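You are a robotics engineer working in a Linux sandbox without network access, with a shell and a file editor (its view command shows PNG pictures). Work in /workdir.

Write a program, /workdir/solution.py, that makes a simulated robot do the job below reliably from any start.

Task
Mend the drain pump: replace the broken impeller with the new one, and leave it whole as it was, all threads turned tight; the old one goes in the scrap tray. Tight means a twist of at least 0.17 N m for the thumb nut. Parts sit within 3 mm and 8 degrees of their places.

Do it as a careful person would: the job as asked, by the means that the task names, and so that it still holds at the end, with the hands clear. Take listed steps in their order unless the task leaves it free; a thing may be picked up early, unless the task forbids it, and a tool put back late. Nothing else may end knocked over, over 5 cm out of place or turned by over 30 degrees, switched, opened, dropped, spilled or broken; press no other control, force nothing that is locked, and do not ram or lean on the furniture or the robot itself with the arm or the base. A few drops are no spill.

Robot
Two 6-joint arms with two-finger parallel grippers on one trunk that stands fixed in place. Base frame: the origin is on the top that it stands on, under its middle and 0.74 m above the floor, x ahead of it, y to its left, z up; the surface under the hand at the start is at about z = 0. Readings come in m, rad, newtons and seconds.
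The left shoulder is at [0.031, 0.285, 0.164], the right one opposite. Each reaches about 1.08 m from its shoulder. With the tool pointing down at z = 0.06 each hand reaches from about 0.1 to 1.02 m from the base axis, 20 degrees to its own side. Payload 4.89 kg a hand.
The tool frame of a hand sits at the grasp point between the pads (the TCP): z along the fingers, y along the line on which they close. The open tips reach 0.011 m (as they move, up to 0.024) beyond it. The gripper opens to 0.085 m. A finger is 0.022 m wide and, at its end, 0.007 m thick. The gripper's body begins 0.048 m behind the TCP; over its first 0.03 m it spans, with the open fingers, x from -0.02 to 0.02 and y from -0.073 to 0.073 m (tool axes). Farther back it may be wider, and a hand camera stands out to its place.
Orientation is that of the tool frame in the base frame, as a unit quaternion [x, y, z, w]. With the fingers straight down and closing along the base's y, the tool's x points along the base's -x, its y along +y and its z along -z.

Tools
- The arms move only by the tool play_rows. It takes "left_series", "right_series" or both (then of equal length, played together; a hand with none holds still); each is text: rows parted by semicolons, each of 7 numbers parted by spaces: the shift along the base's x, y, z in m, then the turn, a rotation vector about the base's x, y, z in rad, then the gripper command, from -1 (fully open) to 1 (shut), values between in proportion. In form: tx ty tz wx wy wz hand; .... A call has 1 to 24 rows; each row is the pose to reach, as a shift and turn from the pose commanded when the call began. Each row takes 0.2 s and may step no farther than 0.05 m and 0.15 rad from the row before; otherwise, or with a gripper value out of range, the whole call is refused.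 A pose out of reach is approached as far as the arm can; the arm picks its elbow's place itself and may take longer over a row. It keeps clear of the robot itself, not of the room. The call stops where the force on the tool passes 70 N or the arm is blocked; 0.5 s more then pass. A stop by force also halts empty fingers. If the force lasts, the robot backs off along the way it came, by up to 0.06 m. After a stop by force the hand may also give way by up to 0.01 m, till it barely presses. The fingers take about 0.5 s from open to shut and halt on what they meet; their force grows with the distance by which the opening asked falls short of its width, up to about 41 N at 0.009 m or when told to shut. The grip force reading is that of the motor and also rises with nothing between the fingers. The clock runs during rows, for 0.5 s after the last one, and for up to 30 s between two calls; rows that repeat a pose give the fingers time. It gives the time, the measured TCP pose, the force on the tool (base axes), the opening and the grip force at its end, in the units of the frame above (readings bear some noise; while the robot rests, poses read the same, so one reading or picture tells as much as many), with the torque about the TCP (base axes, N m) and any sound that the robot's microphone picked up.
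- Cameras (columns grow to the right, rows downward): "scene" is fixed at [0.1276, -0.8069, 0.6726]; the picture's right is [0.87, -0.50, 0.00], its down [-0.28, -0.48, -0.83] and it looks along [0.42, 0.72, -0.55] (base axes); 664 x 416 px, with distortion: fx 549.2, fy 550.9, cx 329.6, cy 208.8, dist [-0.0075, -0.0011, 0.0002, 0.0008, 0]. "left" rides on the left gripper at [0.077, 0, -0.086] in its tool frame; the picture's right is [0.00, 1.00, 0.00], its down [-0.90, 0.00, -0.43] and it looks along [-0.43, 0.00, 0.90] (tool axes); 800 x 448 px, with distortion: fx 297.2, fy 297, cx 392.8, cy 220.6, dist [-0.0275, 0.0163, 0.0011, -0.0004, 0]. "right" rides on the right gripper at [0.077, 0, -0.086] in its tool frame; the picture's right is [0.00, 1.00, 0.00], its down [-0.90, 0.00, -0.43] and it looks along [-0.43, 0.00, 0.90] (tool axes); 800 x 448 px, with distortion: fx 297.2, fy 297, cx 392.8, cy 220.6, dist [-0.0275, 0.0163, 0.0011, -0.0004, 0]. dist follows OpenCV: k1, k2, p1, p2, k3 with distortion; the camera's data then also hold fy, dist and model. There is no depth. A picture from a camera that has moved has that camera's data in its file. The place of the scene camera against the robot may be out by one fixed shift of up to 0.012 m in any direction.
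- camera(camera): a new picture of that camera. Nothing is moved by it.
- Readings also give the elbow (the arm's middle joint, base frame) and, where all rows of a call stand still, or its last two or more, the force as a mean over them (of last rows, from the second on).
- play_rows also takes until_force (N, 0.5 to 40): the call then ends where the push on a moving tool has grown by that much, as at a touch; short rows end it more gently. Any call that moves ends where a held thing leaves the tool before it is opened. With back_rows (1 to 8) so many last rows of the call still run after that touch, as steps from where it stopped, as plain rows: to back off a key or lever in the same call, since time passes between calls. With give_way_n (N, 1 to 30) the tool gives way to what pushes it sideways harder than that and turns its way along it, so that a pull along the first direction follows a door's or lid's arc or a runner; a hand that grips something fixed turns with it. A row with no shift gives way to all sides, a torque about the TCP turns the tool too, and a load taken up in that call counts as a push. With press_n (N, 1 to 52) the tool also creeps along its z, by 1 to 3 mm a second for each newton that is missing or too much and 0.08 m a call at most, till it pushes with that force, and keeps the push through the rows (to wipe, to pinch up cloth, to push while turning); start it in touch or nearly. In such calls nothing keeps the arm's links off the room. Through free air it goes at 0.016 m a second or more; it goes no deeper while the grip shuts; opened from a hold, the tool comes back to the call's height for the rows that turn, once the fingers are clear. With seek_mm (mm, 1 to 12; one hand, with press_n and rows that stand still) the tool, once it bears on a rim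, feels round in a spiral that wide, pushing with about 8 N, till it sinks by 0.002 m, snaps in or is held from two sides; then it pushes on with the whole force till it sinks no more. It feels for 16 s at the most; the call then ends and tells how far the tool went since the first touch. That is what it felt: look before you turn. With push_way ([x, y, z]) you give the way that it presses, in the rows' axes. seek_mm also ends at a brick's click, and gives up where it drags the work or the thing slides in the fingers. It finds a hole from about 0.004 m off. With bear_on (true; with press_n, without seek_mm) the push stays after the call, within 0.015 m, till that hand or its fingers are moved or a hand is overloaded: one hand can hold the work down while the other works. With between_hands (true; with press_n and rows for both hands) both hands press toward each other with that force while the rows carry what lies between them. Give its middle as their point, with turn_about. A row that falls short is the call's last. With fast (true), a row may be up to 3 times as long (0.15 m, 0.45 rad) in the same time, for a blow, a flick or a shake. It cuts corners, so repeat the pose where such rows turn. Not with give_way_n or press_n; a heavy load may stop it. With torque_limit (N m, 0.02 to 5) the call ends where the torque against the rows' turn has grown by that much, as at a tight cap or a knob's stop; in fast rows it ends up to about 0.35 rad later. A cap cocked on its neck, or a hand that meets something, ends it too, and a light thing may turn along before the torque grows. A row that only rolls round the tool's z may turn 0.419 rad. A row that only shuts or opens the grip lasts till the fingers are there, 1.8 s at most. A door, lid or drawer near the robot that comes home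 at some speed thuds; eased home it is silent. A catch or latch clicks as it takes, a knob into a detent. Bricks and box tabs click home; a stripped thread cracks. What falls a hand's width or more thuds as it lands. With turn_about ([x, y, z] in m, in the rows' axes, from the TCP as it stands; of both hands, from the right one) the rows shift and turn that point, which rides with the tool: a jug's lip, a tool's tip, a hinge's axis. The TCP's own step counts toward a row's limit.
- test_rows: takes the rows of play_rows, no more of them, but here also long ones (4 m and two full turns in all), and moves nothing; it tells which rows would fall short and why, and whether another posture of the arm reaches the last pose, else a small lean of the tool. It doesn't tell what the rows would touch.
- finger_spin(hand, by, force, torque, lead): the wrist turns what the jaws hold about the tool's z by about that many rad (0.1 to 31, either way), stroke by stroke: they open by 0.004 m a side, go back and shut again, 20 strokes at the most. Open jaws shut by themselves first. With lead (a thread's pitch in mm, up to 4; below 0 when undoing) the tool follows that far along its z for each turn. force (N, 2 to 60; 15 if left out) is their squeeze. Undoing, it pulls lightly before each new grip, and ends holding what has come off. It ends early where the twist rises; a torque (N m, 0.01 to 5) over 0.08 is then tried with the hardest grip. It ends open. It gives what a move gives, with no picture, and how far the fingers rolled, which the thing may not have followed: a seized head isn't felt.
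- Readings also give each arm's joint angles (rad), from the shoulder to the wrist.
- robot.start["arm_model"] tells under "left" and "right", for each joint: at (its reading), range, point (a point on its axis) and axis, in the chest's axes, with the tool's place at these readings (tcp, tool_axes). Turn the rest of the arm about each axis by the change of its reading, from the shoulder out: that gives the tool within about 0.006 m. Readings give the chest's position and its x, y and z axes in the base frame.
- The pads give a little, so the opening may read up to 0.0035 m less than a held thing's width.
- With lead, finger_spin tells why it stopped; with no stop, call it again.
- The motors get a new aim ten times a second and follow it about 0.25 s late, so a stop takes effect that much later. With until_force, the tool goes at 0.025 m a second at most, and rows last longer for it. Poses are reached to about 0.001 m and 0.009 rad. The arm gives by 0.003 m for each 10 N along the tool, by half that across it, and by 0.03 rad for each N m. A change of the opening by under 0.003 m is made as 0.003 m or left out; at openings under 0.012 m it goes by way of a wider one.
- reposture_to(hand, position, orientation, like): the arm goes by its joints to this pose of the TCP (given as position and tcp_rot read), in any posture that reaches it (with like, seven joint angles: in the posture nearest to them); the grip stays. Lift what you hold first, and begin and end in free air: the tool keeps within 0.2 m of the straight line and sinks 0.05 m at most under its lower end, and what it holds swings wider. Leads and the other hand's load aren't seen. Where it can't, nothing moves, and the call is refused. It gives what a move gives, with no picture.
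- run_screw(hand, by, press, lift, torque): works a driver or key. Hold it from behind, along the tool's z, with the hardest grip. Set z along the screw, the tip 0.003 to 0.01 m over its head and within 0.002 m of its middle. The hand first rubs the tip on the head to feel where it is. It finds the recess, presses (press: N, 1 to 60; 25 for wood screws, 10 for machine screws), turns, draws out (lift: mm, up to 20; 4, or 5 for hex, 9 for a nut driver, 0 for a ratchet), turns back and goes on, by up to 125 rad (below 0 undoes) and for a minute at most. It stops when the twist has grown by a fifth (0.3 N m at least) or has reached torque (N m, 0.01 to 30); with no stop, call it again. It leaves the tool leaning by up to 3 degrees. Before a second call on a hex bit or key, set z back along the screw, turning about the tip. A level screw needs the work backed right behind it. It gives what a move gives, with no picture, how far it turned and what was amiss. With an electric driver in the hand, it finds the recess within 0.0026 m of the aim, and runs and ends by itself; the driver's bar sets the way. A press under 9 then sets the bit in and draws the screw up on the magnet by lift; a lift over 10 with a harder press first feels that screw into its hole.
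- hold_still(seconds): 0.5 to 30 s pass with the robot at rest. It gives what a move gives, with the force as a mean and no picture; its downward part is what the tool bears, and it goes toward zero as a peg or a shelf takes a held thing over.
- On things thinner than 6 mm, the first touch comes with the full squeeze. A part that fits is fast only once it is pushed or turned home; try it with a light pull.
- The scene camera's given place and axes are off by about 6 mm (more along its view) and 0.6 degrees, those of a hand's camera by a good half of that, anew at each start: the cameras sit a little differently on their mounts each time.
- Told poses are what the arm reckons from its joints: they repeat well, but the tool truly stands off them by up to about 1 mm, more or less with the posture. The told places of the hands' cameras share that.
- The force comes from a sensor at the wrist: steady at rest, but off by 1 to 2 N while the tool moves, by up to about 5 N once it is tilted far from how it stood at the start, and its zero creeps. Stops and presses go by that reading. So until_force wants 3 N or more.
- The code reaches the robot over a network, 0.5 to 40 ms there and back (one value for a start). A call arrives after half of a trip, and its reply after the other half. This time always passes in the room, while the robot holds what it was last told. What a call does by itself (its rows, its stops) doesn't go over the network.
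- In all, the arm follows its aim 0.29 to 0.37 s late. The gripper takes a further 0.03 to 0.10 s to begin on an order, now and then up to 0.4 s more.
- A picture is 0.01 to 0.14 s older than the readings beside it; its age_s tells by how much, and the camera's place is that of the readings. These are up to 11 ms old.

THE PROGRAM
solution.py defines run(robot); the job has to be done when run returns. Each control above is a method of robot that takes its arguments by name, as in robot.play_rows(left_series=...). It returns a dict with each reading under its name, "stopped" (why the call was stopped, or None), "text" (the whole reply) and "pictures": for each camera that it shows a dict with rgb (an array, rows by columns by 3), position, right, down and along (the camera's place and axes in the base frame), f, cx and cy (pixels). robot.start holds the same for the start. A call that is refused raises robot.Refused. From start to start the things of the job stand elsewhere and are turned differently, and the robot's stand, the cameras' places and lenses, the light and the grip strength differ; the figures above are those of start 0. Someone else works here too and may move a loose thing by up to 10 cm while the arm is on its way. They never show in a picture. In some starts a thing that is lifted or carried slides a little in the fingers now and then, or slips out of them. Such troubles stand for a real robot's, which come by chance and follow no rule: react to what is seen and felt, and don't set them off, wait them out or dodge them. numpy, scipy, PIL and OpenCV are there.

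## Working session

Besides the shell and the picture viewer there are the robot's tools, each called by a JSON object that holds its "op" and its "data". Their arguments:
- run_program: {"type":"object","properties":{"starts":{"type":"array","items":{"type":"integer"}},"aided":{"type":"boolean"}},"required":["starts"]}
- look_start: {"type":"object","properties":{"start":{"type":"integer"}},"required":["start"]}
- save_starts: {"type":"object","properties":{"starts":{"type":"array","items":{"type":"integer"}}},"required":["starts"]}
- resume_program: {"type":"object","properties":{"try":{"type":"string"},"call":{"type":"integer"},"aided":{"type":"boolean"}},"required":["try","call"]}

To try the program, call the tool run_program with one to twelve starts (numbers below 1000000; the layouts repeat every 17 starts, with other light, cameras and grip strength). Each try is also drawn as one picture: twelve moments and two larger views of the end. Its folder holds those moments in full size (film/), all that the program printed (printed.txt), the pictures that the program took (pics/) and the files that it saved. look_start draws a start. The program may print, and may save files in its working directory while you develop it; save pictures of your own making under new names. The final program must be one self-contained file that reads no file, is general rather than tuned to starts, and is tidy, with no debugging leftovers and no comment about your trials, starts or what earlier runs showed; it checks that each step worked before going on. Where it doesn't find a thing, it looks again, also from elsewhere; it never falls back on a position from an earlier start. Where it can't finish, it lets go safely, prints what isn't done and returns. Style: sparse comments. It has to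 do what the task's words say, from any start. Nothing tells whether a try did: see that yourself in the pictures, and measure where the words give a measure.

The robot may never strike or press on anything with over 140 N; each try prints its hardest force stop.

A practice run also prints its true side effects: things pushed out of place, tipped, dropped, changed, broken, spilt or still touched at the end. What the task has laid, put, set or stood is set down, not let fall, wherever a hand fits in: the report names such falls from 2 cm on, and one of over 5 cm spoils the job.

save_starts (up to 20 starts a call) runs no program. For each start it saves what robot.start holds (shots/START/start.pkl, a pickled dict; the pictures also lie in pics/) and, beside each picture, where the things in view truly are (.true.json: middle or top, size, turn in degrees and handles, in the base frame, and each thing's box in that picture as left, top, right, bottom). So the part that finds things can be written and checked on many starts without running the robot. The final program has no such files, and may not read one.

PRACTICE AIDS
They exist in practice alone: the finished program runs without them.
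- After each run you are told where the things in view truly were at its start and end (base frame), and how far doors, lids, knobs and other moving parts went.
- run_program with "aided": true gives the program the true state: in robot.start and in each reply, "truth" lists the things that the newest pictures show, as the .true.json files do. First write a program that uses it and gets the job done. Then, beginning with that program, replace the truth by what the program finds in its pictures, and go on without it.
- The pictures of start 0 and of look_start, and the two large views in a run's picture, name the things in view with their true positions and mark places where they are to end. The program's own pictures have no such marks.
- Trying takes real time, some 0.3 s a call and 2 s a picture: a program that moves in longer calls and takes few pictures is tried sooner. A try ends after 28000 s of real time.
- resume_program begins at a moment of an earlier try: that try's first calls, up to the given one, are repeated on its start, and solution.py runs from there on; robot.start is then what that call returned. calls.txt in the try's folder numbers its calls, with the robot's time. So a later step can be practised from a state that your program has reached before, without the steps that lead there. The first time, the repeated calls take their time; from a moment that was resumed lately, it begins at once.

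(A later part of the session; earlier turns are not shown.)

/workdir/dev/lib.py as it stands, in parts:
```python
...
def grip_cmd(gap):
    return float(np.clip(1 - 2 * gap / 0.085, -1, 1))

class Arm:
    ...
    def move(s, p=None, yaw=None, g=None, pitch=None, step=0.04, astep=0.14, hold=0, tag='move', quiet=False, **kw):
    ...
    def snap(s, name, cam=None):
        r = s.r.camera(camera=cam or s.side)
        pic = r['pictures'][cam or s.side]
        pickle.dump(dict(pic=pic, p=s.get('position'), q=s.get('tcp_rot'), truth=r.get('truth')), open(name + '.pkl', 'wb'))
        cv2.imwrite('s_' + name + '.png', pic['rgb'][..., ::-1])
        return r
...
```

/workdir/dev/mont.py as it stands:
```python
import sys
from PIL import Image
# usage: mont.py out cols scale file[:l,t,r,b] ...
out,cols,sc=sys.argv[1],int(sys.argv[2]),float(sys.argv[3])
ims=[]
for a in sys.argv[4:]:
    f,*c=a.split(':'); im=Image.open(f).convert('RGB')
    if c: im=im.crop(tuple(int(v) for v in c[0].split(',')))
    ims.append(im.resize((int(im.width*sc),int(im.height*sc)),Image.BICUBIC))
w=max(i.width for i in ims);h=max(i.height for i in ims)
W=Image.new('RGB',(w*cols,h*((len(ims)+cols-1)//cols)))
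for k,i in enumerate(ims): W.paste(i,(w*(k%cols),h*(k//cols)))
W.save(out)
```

View /tmp/a.png

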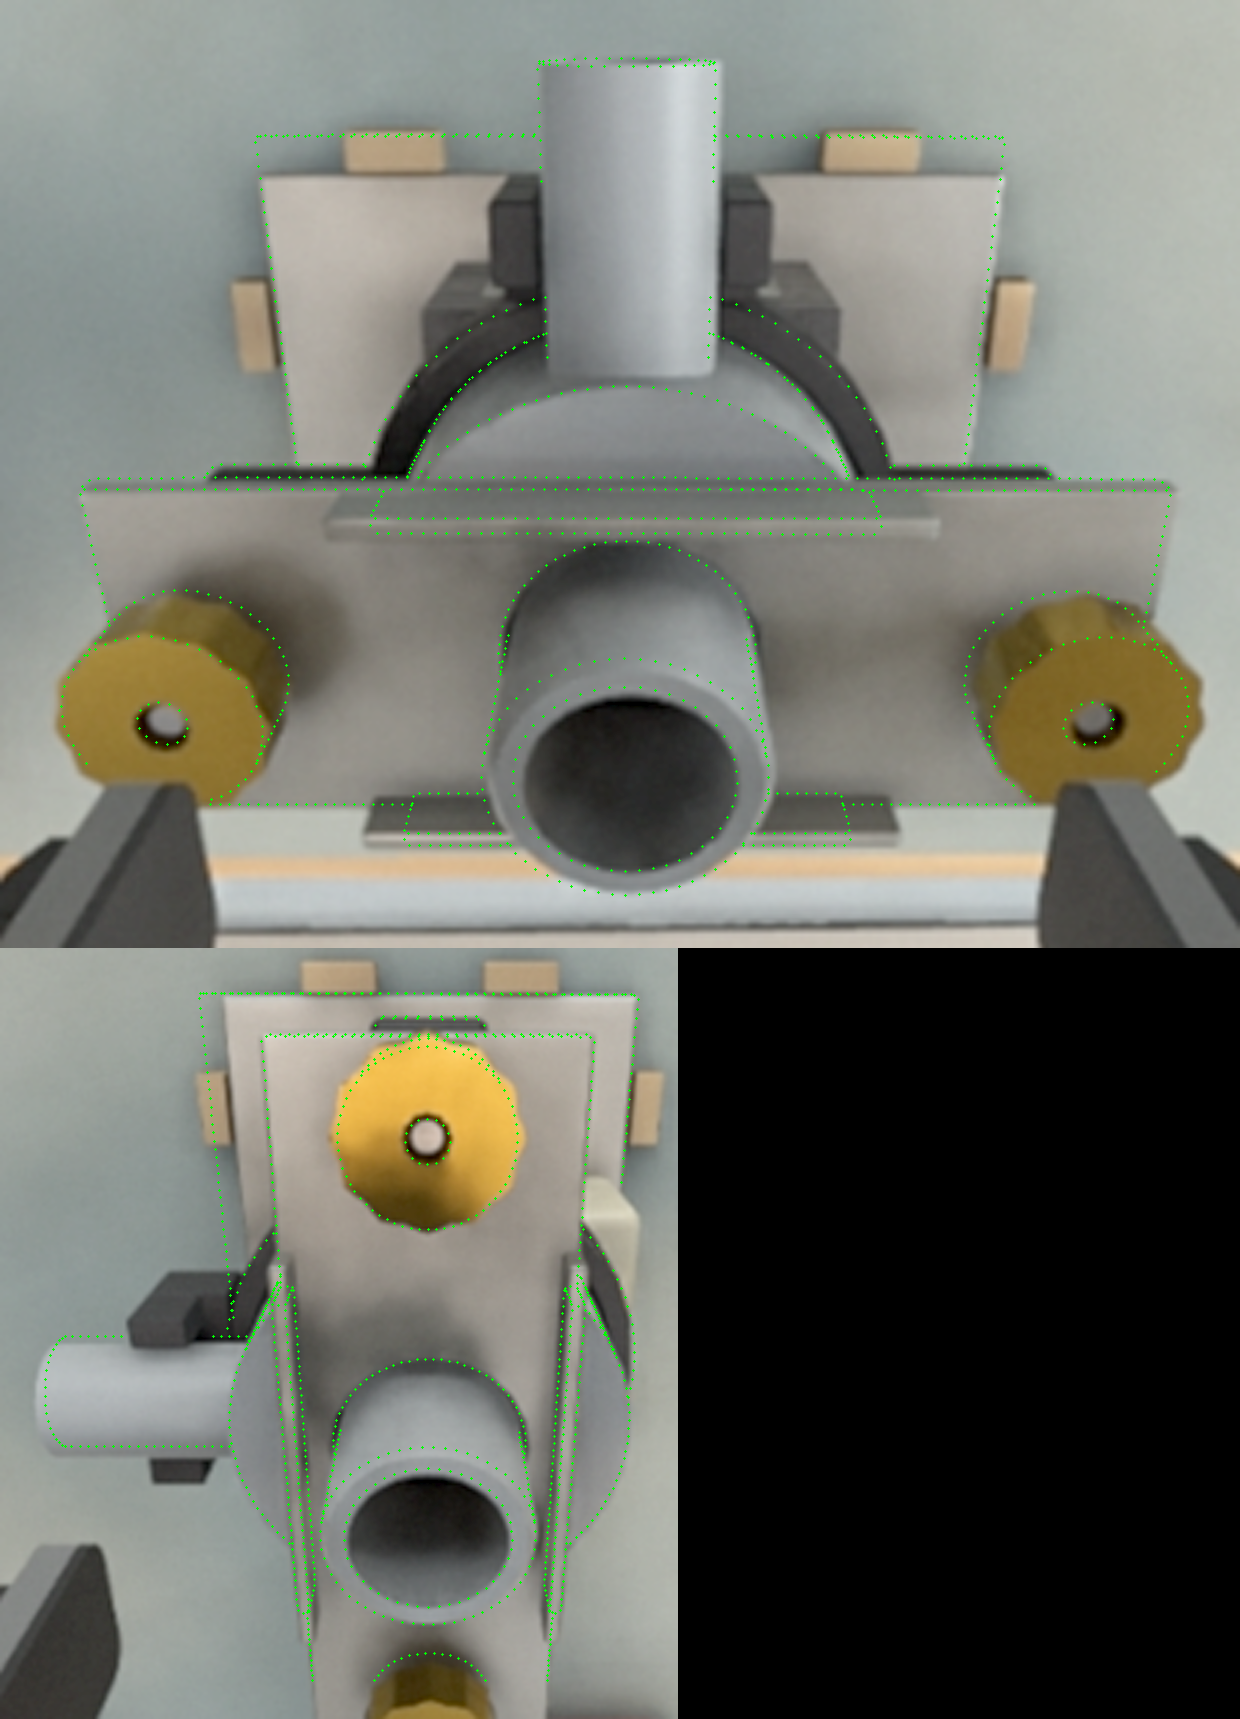

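```bash
cd /workdir; sed -i "s/truth=r.get('truth')), open/truth=r.get('truth'), gap=float(s.get('finger_gap'))), open/" dev/lib.py
cat > dev/e13.py <<'E'
def run(robot):
    A, L = Arm(robot, 'right'), Arm(robot, 'left')
    L.move([L.p[0], L.p[1], 0.40], quiet=True); L.move([0.40, 0.50, 0.35], quiet=True)
    A.move([A.p[0], A.p[1], max(A.p[2], 0.38)], quiet=True)
    A.move([0.36, -0.07, 0.34], 0, quiet=True); A.move([0.36, -0.07, 0.30], quiet=True)
    T = {t['name']: t for t in A.snap('over')['truth'] if 'centre' in t}
    x, y = T['clamp plate']['centre'][:2]
    for n, yaw in (('c0', 0), ('c90', np.pi / 2), ('c180', np.pi), ('cm90', -np.pi / 2)):
        A.move([x, y, 0.2], yaw, quiet=True); A.snap(n)
    A.move([x + 0.03, y, 0.21], 0, pitch=-0.45, quiet=True); A.snap('cup')
    A.move([x - 0.04, y, 0.18], 0, pitch=0.5, quiet=True); A.snap('cob')
    A.move([x, y, 0.2], 0, pitch=0, quiet=True)
    x, y = T['new impeller']['centre'][:2]
    A.move([x, y, 0.2], quiet=True); A.snap('i_high')
    A.move([x, y, 0.09], g=grip_cmd(0.04), quiet=True); A.snap('i0')
    A.move([x, y, 0.2], quiet=True)
    x, y = T['scrap tray']['centre'][:2]
    A.move([x, y, 0.2], quiet=True); A.snap('tray')
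E
cat dev/lib.py dev/e13.py > solution.py
```

```text
(no output)
```

{"op": "run_program", "data": {"starts": [0,1,3,4,5,6,7,8,11,13,14,16], "aided": true}}

```text
start 0: the program ran to its end; ended at 37 s after 27 calls; force stops 0; side effects: none; picture: runs/015_start0/film.png
truly, at the start (base frame, m): pump housing middle [0.376, -0.07, 0.104], turned -90.0 degrees; clamp plate middle [0.394, -0.07, 0.111], turned -90.0 degrees; new impeller middle [0.389, 0.116, 0.022], turned -21.0 degrees; thumb nut middle [0.394, -0.014, 0.117], turned -90.0 degrees; thumb nut middle [0.394, -0.126, 0.117], turned -90.0 degrees; scrap tray top [0.434, -0.29, 0.013], turned -90.0 degrees; pump leaflet middle [0.631, -0.095, 0.133], turned -89.0 degrees; pump motor middle [0.391, -0.07, 0.066], turned -90.0 degrees; pump board middle [0.364, -0.07, 0.009], turned -90.0 degrees; scrap tray middle [0.434, -0.29, 0.022], turned -90.0 degrees
truly, at the end (base frame, m): pump housing middle [0.376, -0.07, 0.104], turned -90.0 degrees; clamp plate middle [0.394, -0.07, 0.111], turned -90.0 degrees; new impeller middle [0.389, 0.116, 0.022], turned -21.0 degrees; thumb nut middle [0.394, -0.014, 0.117], turned -90.0 degrees; thumb nut middle [0.394, -0.126, 0.117], turned -90.0 degrees; scrap tray top [0.434, -0.29, 0.013], turned -90.0 degrees; scrap tray middle [0.434, -0.29, 0.022], turned -90.0 degrees; pump motor middle [0.391, -0.07, 0.066], turned -90.0 degrees; pump leaflet middle [0.631, -0.095, 0.133], turned -89.0 degrees; pump board middle [0.364, -0.07, 0.009], turned -90.0 degrees; teal t-shirt middle [0.195, -0.587, 0.032], its own corners (two of the hem, then the upper outer ends) [[0.199, -0.666, 0.001], [0.191, -0.594, 0.001], [0.293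, -0.538, 0.001], [0.118, -0.642, 0.001]], the middle of its top edge [0.217, -0.503, 0.005], 21% lying open

start 1: the program ran to its end; ended at 37 s after 27 calls; force stops 0; side effects: none; picture: runs/015_start1/film.png
truly, at the start (base frame, m): pump housing middle [0.376, -0.07, 0.104], turned -90.0 degrees; clamp plate middle [0.394, -0.07, 0.111], turned -90.0 degrees; new impeller middle [0.329, 0.071, 0.022], turned 134.0 degrees; thumb nut middle [0.394, -0.014, 0.117], turned -90.0 degrees; thumb nut middle [0.394, -0.126, 0.117], turned -90.0 degrees; scrap tray top [0.434, -0.29, 0.013], turned -90.0 degrees; scrap tray middle [0.434, -0.29, 0.022], turned -90.0 degrees; pump leaflet middle [0.633, -0.083, 0.133], turned -91.0 degrees; pump motor middle [0.391, -0.07, 0.066], turned -90.0 degrees
truly, at the end (base frame, m): pump housing middle [0.376, -0.07, 0.104], turned -90.0 degrees; clamp plate middle [0.394, -0.07, 0.111], turned -90.0 degrees; new impeller middle [0.329, 0.071, 0.022], turned 134.0 degrees; thumb nut middle [0.394, -0.014, 0.117], turned -90.0 degrees; thumb nut middle [0.394, -0.126, 0.117], turned -90.0 degrees; scrap tray top [0.434, -0.29, 0.013], turned -90.0 degrees; scrap tray middle [0.434, -0.29, 0.022], turned -90.0 degrees; pump motor middle [0.391, -0.07, 0.066], turned -90.0 degrees; pump board middle [0.364, -0.07, 0.009], turned -90.0 degrees; pump leaflet middle [0.633, -0.083, 0.133], turned -91.0 degrees; teal t-shirt middle [0.195, -0.587, 0.032], its own corners (two of the hem, then the upper outer ends) [[0.199, -0.666, 0.001], [0.191, -0.594, 0.001], [0.293, -0.538, 0.001], [0.118, -0.642, 0.001]], the middle of its top edge [0.217, -0.503, 0.005], 21% lying open

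start 3: the program ran to its end; ended at 39 s after 27 calls; force stops 0; side effects: none; picture: runs/015_start3/film.png
truly, at the start (base frame, m): pump housing middle [0.376, -0.07, 0.104], turned -90.0 degrees; clamp plate middle [0.394, -0.07, 0.111], turned -90.0 degrees; new impeller middle [0.429, 0.169, 0.022], turned -90.0 degrees; thumb nut middle [0.394, -0.014, 0.117], turned -90.0 degrees; thumb nut middle [0.394, -0.126, 0.117], turned -90.0 degrees; scrap tray top [0.434, -0.29, 0.013], turned -90.0 degrees; pump leaflet middle [0.632, -0.07, 0.133], turned -90.0 degrees; pump motor middle [0.391, -0.07, 0.066], turned -90.0 degrees; scrap tray middle [0.434, -0.29, 0.022], turned -90.0 degrees; pump board middle [0.364, -0.07, 0.009], turned -90.0 degrees
truly, at the end (base frame, m): pump housing middle [0.376, -0.07, 0.104], turned -90.0 degrees; clamp plate middle [0.394, -0.07, 0.111], turned -90.0 degrees; new impeller middle [0.429, 0.169, 0.022], turned -90.0 degrees; thumb nut middle [0.394, -0.126, 0.117], turned -90.0 degrees; scrap tray top [0.434, -0.29, 0.013], turned -90.0 degrees; scrap tray middle [0.434, -0.29, 0.022], turned -90.0 degrees; pump motor middle [0.391, -0.07, 0.066], turned -90.0 degrees; pump board middle [0.364, -0.07, 0.009], turned -90.0 degrees; pump leaflet middle [0.632, -0.07, 0.133], turned -90.0 degrees; teal t-shirt middle [0.195, -0.587, 0.032], its own corners (two of the hem, then the upper outer ends) [[0.199, -0.666, 0.001], [0.191, -0.594, 0.001], [0.293, -0.538, 0.001], [0.118, -0.642, 0.001]], the middle of its top edge [0.217, -0.503, 0.005], 21% lying open

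start 4: the program ran to its end; ended at 37 s after 27 calls; force stops 0; side effects: none; picture: runs/015_start4/film.png
truly, at the start (base frame, m): pump housing middle [0.376, -0.07, 0.104], turned -90.0 degrees; clamp plate middle [0.394, -0.07, 0.111], turned -90.0 degrees; new impeller middle [0.409, 0.082, 0.022], turned 43.0 degrees; thumb nut middle [0.394, -0.014, 0.117], turned -90.0 degrees; thumb nut middle [0.394, -0.126, 0.117], turned -90.0 degrees; scrap tray top [0.402, -0.206, 0.013], turned -173.0 degrees; pump leaflet middle [0.636, -0.033, 0.133], turned -90.0 degrees; scrap tray middle [0.402, -0.206, 0.022], turned -173.0 degrees; pump motor middle [0.391, -0.07, 0.066], turned -90.0 degrees; pump board middle [0.364, -0.07, 0.009], turned -90.0 degrees
truly, at the end (base frame, m): pump housing middle [0.376, -0.07, 0.104], turned -90.0 degrees; clamp plate middle [0.394, -0.07, 0.111], turned -90.0 degrees; new impeller middle [0.409, 0.082, 0.022], turned 43.0 degrees; thumb nut middle [0.394, -0.014, 0.117], turned -90.0 degrees; thumb nut middle [0.394, -0.126, 0.117], turned -90.0 degrees; scrap tray top [0.402, -0.206, 0.013], turned -173.0 degrees; scrap tray middle [0.402, -0.206, 0.022], turned -173.0 degrees; pump motor middle [0.391, -0.07, 0.066], turned -90.0 degrees; pump board middle [0.364, -0.07, 0.009], turned -90.0 degrees; pump leaflet middle [0.636, -0.033, 0.133], turned -90.0 degrees

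start 5: the program ran to its end; ended at 38 s after 27 calls; force stops 0; side effects: none; picture: runs/015_start5/film.png
truly, at the start (base frame, m): pump housing middle [0.376, -0.07, 0.104], turned -90.0 degrees; clamp plate middle [0.394, -0.07, 0.111], turned -90.0 degrees; new impeller middle [0.346, 0.043, 0.022], turned -144.0 degrees; thumb nut middle [0.394, -0.014, 0.117], turned -90.0 degrees; thumb nut middle [0.394, -0.126, 0.117], turned -90.0 degrees; scrap tray top [0.434, -0.29, 0.013], turned -90.0 degrees; pump leaflet middle [0.634, -0.084, 0.133], turned -90.0 degrees; pump motor middle [0.391, -0.07, 0.066], turned -90.0 degrees; scrap tray middle [0.434, -0.29, 0.022], turned -90.0 degrees; pump board middle [0.364, -0.07, 0.009], turned -90.0 degrees
truly, at the end (base frame, m): pump housing middle [0.376, -0.07, 0.104], turned -90.0 degrees; clamp plate middle [0.394, -0.07, 0.111], turned -90.0 degrees; new impeller middle [0.346, 0.043, 0.022], turned -144.0 degrees; thumb nut middle [0.394, -0.014, 0.117], turned -90.0 degrees; thumb nut middle [0.394, -0.126, 0.117], turned -90.0 degrees; scrap tray top [0.434, -0.29, 0.013], turned -90.0 degrees; scrap tray middle [0.434, -0.29, 0.022], turned -90.0 degrees; pump motor middle [0.391, -0.07, 0.066], turned -90.0 degrees; pump board middle [0.364, -0.07, 0.009], turned -90.0 degrees; pump leaflet middle [0.634, -0.084, 0.133], turned -90.0 degrees; teal t-shirt middle [0.195, -0.587, 0.032], its own corners (two of the hem, then the upper outer ends) [[0.199, -0.666, 0.001], [0.191, -0.594, 0.001], [0.293, -0.538, 0.001], [0.118, -0.642, 0.001]], the middle of its top edge [0.217, -0.503, 0.005], 21% lying open

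start 6: the program ran to its end; ended at 38 s after 27 calls; force stops 0; side effects: none; picture: runs/015_start6/film.png
truly, at the start (base frame, m): pump housing middle [0.376, -0.07, 0.104], turned -90.0 degrees; clamp plate middle [0.394, -0.07, 0.111], turned -90.0 degrees; new impeller middle [0.399, 0.085, 0.022], turned 137.0 degrees; thumb nut middle [0.394, -0.014, 0.117], turned -90.0 degrees; thumb nut middle [0.394, -0.126, 0.117], turned -90.0 degrees; scrap tray top [0.434, -0.29, 0.013], turned -90.0 degrees; pump leaflet middle [0.627, -0.053, 0.133], turned -90.0 degrees; scrap tray middle [0.434, -0.29, 0.022], turned -90.0 degrees; pump motor middle [0.391, -0.07, 0.066], turned -90.0 degrees; pump board middle [0.364, -0.07, 0.009], turned -90.0 degrees
truly, at the end (base frame, m): pump housing middle [0.376, -0.07, 0.104], turned -90.0 degrees; clamp plate middle [0.394, -0.07, 0.111], turned -90.0 degrees; new impeller middle [0.399, 0.085, 0.022], turned 137.0 degrees; thumb nut middle [0.394, -0.014, 0.117], turned -90.0 degrees; thumb nut middle [0.394, -0.126, 0.117], turned -90.0 degrees; scrap tray top [0.434, -0.29, 0.013], turned -90.0 degrees; scrap tray middle [0.434, -0.29, 0.022], turned -90.0 degrees; pump motor middle [0.391, -0.07, 0.066], turned -90.0 degrees; pump board middle [0.364, -0.07, 0.009], turned -90.0 degrees; pump leaflet middle [0.627, -0.053, 0.133], turned -90.0 degrees; teal t-shirt middle [0.195, -0.587, 0.032], its own corners (two of the hem, then the upper outer ends) [[0.199, -0.666, 0.001], [0.191, -0.594, 0.001], [0.293, -0.538, 0.001], [0.118, -0.642, 0.001]], the middle of its top edge [0.217, -0.503, 0.005], 21% lying open

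start 7: the program ran to its end; ended at 38 s after 27 calls; force stops 0; side effects: none; picture: runs/015_start7/film.png
truly, at the start (base frame, m): pump housing middle [0.376, -0.07, 0.104], turned -90.0 degrees; clamp plate middle [0.394, -0.07, 0.111], turned -90.0 degrees; new impeller middle [0.375, 0.071, 0.022], turned -106.0 degrees; thumb nut middle [0.394, -0.014, 0.117], turned -90.0 degrees; thumb nut middle [0.394, -0.126, 0.117], turned -90.0 degrees; scrap tray top [0.434, -0.29, 0.013], turned -90.0 degrees; scrap tray middle [0.434, -0.29, 0.022], turned -90.0 degrees; pump leaflet middle [0.634, -0.068, 0.133], turned -90.0 degrees; pump motor middle [0.391, -0.07, 0.066], turned -90.0 degrees; pump board middle [0.364, -0.07, 0.009], turned -90.0 degrees
truly, at the end (base frame, m): pump housing middle [0.376, -0.07, 0.104], turned -90.0 degrees; clamp plate middle [0.394, -0.07, 0.111], turned -90.0 degrees; new impeller middle [0.375, 0.071, 0.022], turned -106.0 degrees; thumb nut middle [0.394, -0.014, 0.117], turned -90.0 degrees; thumb nut middle [0.394, -0.126, 0.117], turned -90.0 degrees; scrap tray top [0.434, -0.29, 0.013], turned -90.0 degrees; scrap tray middle [0.434, -0.29, 0.022], turned -90.0 degrees; pump motor middle [0.391, -0.07, 0.066], turned -90.0 degrees; pump board middle [0.364, -0.07, 0.009], turned -90.0 degrees; pump leaflet middle [0.634, -0.068, 0.133], turned -90.0 degrees; teal t-shirt middle [0.195, -0.587, 0.032], its own corners (two of the hem, then the upper outer ends) [[0.199, -0.666, 0.001], [0.191, -0.594, 0.001], [0.293, -0.538, 0.001], [0.118, -0.642, 0.001]], the middle of its top edge [0.217, -0.503, 0.005], 21% lying open

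start 8: the program ran to its end; ended at 38 s after 27 calls; force stops 0; side effects: none; picture: runs/015_start8/film.png
truly, at the start (base frame, m): pump housing middle [0.376, -0.07, 0.104], turned -90.0 degrees; clamp plate middle [0.394, -0.07, 0.111], turned -90.0 degrees; new impeller middle [0.414, 0.165, 0.022], turned 165.0 degrees; thumb nut middle [0.394, -0.014, 0.117], turned -90.0 degrees; thumb nut middle [0.394, -0.126, 0.117], turned -90.0 degrees; scrap tray top [0.434, -0.29, 0.013], turned -90.0 degrees; scrap tray middle [0.434, -0.29, 0.022], turned -90.0 degrees; pump leaflet middle [0.632, -0.07, 0.133], turned -90.0 degrees; pump motor middle [0.391, -0.07, 0.066], turned -90.0 degrees; pump board middle [0.364, -0.07, 0.009], turned -90.0 degrees
truly, at the end (base frame, m): pump housing middle [0.376, -0.07, 0.104], turned -90.0 degrees; clamp plate middle [0.394, -0.07, 0.111], turned -90.0 degrees; new impeller middle [0.414, 0.165, 0.022], turned 165.0 degrees; thumb nut middle [0.394, -0.014, 0.117], turned -90.0 degrees; thumb nut middle [0.394, -0.126, 0.117], turned -90.0 degrees; scrap tray top [0.434, -0.29, 0.013], turned -90.0 degrees; scrap tray middle [0.434, -0.29, 0.022], turned -90.0 degrees; pump motor middle [0.391, -0.07, 0.066], turned -90.0 degrees; pump board middle [0.364, -0.07, 0.009], turned -90.0 degrees; pump leaflet middle [0.632, -0.07, 0.133], turned -90.0 degrees; teal t-shirt middle [0.195, -0.587, 0.032], its own corners (two of the hem, then the upper outer ends) [[0.199, -0.666, 0.001], [0.191, -0.594, 0.001], [0.293, -0.538, 0.001], [0.118, -0.642, 0.001]], the middle of its top edge [0.217, -0.503, 0.005], 21% lying open

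start 11: the program ran to its end; ended at 38 s after 27 calls; force stops 0; side effects: none; picture: runs/015_start11/film.png
truly, at the start (base frame, m): pump housing middle [0.376, -0.17, 0.104], turned -90.0 degrees; clamp plate middle [0.394, -0.17, 0.111], turned -90.0 degrees; new impeller middle [0.373, 0.037, 0.022], turned 28.0 degrees; thumb nut middle [0.394, -0.114, 0.117], turned -90.0 degrees; thumb nut middle [0.394, -0.226, 0.117], turned -90.0 degrees; broken impeller middle [0.394, -0.17, 0.086], turned -90.0 degrees; scrap tray top [0.434, -0.39, 0.013], turned -90.0 degrees; scrap tray middle [0.434, -0.39, 0.022], turned -90.0 degrees; pump leaflet middle [0.632, -0.17, 0.133], turned -90.0 degrees; pump motor middle [0.391, -0.17, 0.066], turned -90.0 degrees; pump board middle [0.364, -0.17, 0.009], turned -90.0 degrees; teal t-shirt middle [0.194, -0.687, 0.032], its own corners (two of the hem, then the upper outer ends) [[0.199, -0.766, 0.001], [0.191, -0.694, 0.001], [0.293, -0.638, 0.001], [0.118, -0.742, 0.001]], the middle of its top edge [0.217, -0.603, 0.005], 21% lying open
truly, at the end (base frame, m): pump housing middle [0.376, -0.17, 0.104], turned -90.0 degrees; clamp plate middle [0.394, -0.17, 0.111], turned -90.0 degrees; new impeller middle [0.373, 0.037, 0.022], turned 28.0 degrees; thumb nut middle [0.394, -0.114, 0.117], turned -90.0 degrees; thumb nut middle [0.394, -0.226, 0.117], turned -90.0 degrees; broken impeller middle [0.394, -0.17, 0.086], turned -90.0 degrees; scrap tray top [0.434, -0.39, 0.013], turned -90.0 degrees; scrap tray middle [0.434, -0.39, 0.022], turned -90.0 degrees; pump motor middle [0.391, -0.17, 0.066], turned -90.0 degrees; pump board middle [0.364, -0.17, 0.009], turned -90.0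 degrees; pump leaflet middle [0.632, -0.17, 0.133], turned -90.0 degrees; teal t-shirt middle [0.194, -0.687, 0.032], its own corners (two of the hem, then the upper outer ends) [[0.199, -0.766, 0.001], [0.191, -0.694, 0.001], [0.293, -0.638, 0.001], [0.118, -0.742, 0.001]], the middle of its top edge [0.217, -0.603, 0.005], 21% lying open

start 13: the program ran to its end; ended at 38 s after 27 calls; force stops 0; side effects: none; picture: runs/015_start13/film.png
truly, at the start (base frame, m): pump housing middle [0.376, -0.12, 0.104], turned -90.0 degrees; clamp plate middle [0.394, -0.12, 0.111], turned -90.0 degrees; new impeller middle [0.361, 0.019, 0.022], turned -136.0 degrees; thumb nut middle [0.394, -0.064, 0.117], turned -90.0 degrees; thumb nut middle [0.394, -0.176, 0.117], turned -90.0 degrees; scrap tray top [0.434, -0.34, 0.013], turned -90.0 degrees; scrap tray middle [0.434, -0.34, 0.022], turned -90.0 degrees; pump leaflet middle [0.632, -0.12, 0.133], turned -90.0 degrees; pump motor middle [0.391, -0.12, 0.066], turned -90.0 degrees; pump board middle [0.364, -0.12, 0.009], turned -90.0 degrees; teal t-shirt middle [0.195, -0.637, 0.032], its own corners (two of the hem, then the upper outer ends) [[0.199, -0.716, 0.001], [0.191, -0.644, 0.001], [0.293, -0.588, 0.001], [0.118, -0.692, 0.001]], the middle of its top edge [0.217, -0.553, 0.005], 21% lying open
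truly, at the end (base frame, m): pump housing middle [0.376, -0.12, 0.104], turned -90.0 degrees; clamp plate middle [0.394, -0.12, 0.111], turned -90.0 degrees; new impeller middle [0.361, 0.019, 0.022], turned -136.0 degrees; thumb nut middle [0.394, -0.064, 0.117], turned -90.0 degrees; thumb nut middle [0.394, -0.176, 0.117], turned -90.0 degrees; scrap tray top [0.434, -0.34, 0.013], turned -90.0 degrees; scrap tray middle [0.434, -0.34, 0.022], turned -90.0 degrees; pump motor middle [0.391, -0.12, 0.066], turned -90.0 degrees; pump board middle [0.364, -0.12, 0.009], turned -90.0 degrees; pump leaflet middle [0.632, -0.12, 0.133], turned -90.0 degrees; teal t-shirt middle [0.195, -0.637, 0.032], its own corners (two of the hem, then the upper outer ends) [[0.199, -0.716, 0.001], [0.191, -0.644, 0.001], [0.293, -0.588, 0.001], [0.118, -0.692, 0.001]], the middle of its top edge [0.217, -0.553, 0.005], 21% lying open

start 14: the program ran to its end; ended at 38 s after 27 calls; force stops 0; side effects: none; picture: runs/015_start14/film.png
truly, at the start (base frame, m): pump housing middle [0.376, -0.07, 0.104], turned -90.0 degrees; clamp plate middle [0.394, -0.07, 0.111], turned -90.0 degrees; new impeller middle [0.343, 0.045, 0.022], turned -155.0 degrees; thumb nut middle [0.394, -0.014, 0.117], turned -90.0 degrees; thumb nut middle [0.394, -0.126, 0.117], turned -90.0 degrees; scrap tray top [0.434, -0.29, 0.013], turned -90.0 degrees; pump leaflet middle [0.632, -0.07, 0.133], turned -90.0 degrees; pump motor middle [0.391, -0.07, 0.066], turned -90.0 degrees; scrap tray middle [0.434, -0.29, 0.022], turned -90.0 degrees; pump board middle [0.364, -0.07, 0.009], turned -90.0 degrees
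truly, at the end (base frame, m): pump housing middle [0.376, -0.07, 0.104], turned -90.0 degrees; clamp plate middle [0.394, -0.07, 0.111], turned -90.0 degrees; new impeller middle [0.343, 0.045, 0.022], turned -155.0 degrees; thumb nut middle [0.394, -0.014, 0.117], turned -90.0 degrees; thumb nut middle [0.394, -0.126, 0.117], turned -90.0 degrees; scrap tray top [0.434, -0.29, 0.013], turned -90.0 degrees; scrap tray middle [0.434, -0.29, 0.022], turned -90.0 degrees; pump motor middle [0.391, -0.07, 0.066], turned -90.0 degrees; pump board middle [0.364, -0.07, 0.009], turned -90.0 degrees; pump leaflet middle [0.632, -0.07, 0.133], turned -90.0 degrees; teal t-shirt middle [0.195, -0.587, 0.032], its own corners (two of the hem, then the upper outer ends) [[0.199, -0.666, 0.001], [0.191, -0.594, 0.001], [0.293, -0.538, 0.001], [0.118, -0.642, 0.001]], the middle of its top edge [0.217, -0.503, 0.005], 21% lying open

start 16: the program ran to its end; ended at 38 s after 27 calls; force stops 0; side effects: none; picture: runs/015_start16/film.png
truly, at the start (base frame, m): pump housing middle [0.376, -0.07, 0.104], turned -90.0 degrees; clamp plate middle [0.394, -0.07, 0.111], turned -90.0 degrees; new impeller middle [0.375, 0.152, 0.022], turned -72.0 degrees; thumb nut middle [0.394, -0.014, 0.117], turned -90.0 degrees; thumb nut middle [0.394, -0.126, 0.117], turned -90.0 degrees; scrap tray top [0.434, -0.29, 0.013], turned -90.0 degrees; scrap tray middle [0.434, -0.29, 0.022], turned -90.0 degrees; pump leaflet middle [0.63, -0.051, 0.133], turned -91.0 degrees; pump motor middle [0.391, -0.07, 0.066], turned -90.0 degrees; pump board middle [0.364, -0.07, 0.009], turned -90.0 degrees
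truly, at the end (base frame, m): pump housing middle [0.376, -0.07, 0.104], turned -90.0 degrees; clamp plate middle [0.394, -0.07, 0.111], turned -90.0 degrees; new impeller middle [0.375, 0.152, 0.022], turned -72.0 degrees; thumb nut middle [0.394, -0.014, 0.117], turned -90.0 degrees; thumb nut middle [0.394, -0.126, 0.117], turned -90.0 degrees; scrap tray top [0.434, -0.29, 0.013], turned -90.0 degrees; scrap tray middle [0.434, -0.29, 0.022], turned -90.0 degrees; pump motor middle [0.391, -0.07, 0.066], turned -90.0 degrees; pump board middle [0.364, -0.07, 0.009], turned -90.0 degrees; pump leaflet middle [0.63, -0.051, 0.133], turned -91.0 degrees; teal t-shirt middle [0.195, -0.587, 0.032], its own corners (two of the hem, then the upper outer ends) [[0.199, -0.666, 0.001], [0.191, -0.594, 0.001], [0.293, -0.538, 0.001], [0.118, -0.642, 0.001]], the middle of its top edge [0.217, -0.503, 0.005], 21% lying open
```

```bash
cd /workdir; ls -la --time-style=full-iso runs/015_start*/printed.txt | awk '{print $7,$9}' | cut -c1-8,19-; python dev/mont.py /tmp/a.png 3 0.8 runs/015_start*/s_over.png
```

```text
18:57:13 runs/015_start0/printed.txt
18:57:12 runs/015_start1/printed.txt
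18:57:13 runs/015_start11/printed.txt
18:57:42 runs/015_start13/printed.txt
18:57:42 runs/015_start14/printed.txt
18:57:42 runs/015_start16/printed.txt
18:56:39 runs/015_start3/printed.txt
18:57:43 runs/015_start4/printed.txt
18:57:12 runs/015_start5/printed.txt
18:56:41 runs/015_start6/printed.txt
18:56:41 runs/015_start7/printed.txt
18:56:41 runs/015_start8/printed.txt
```

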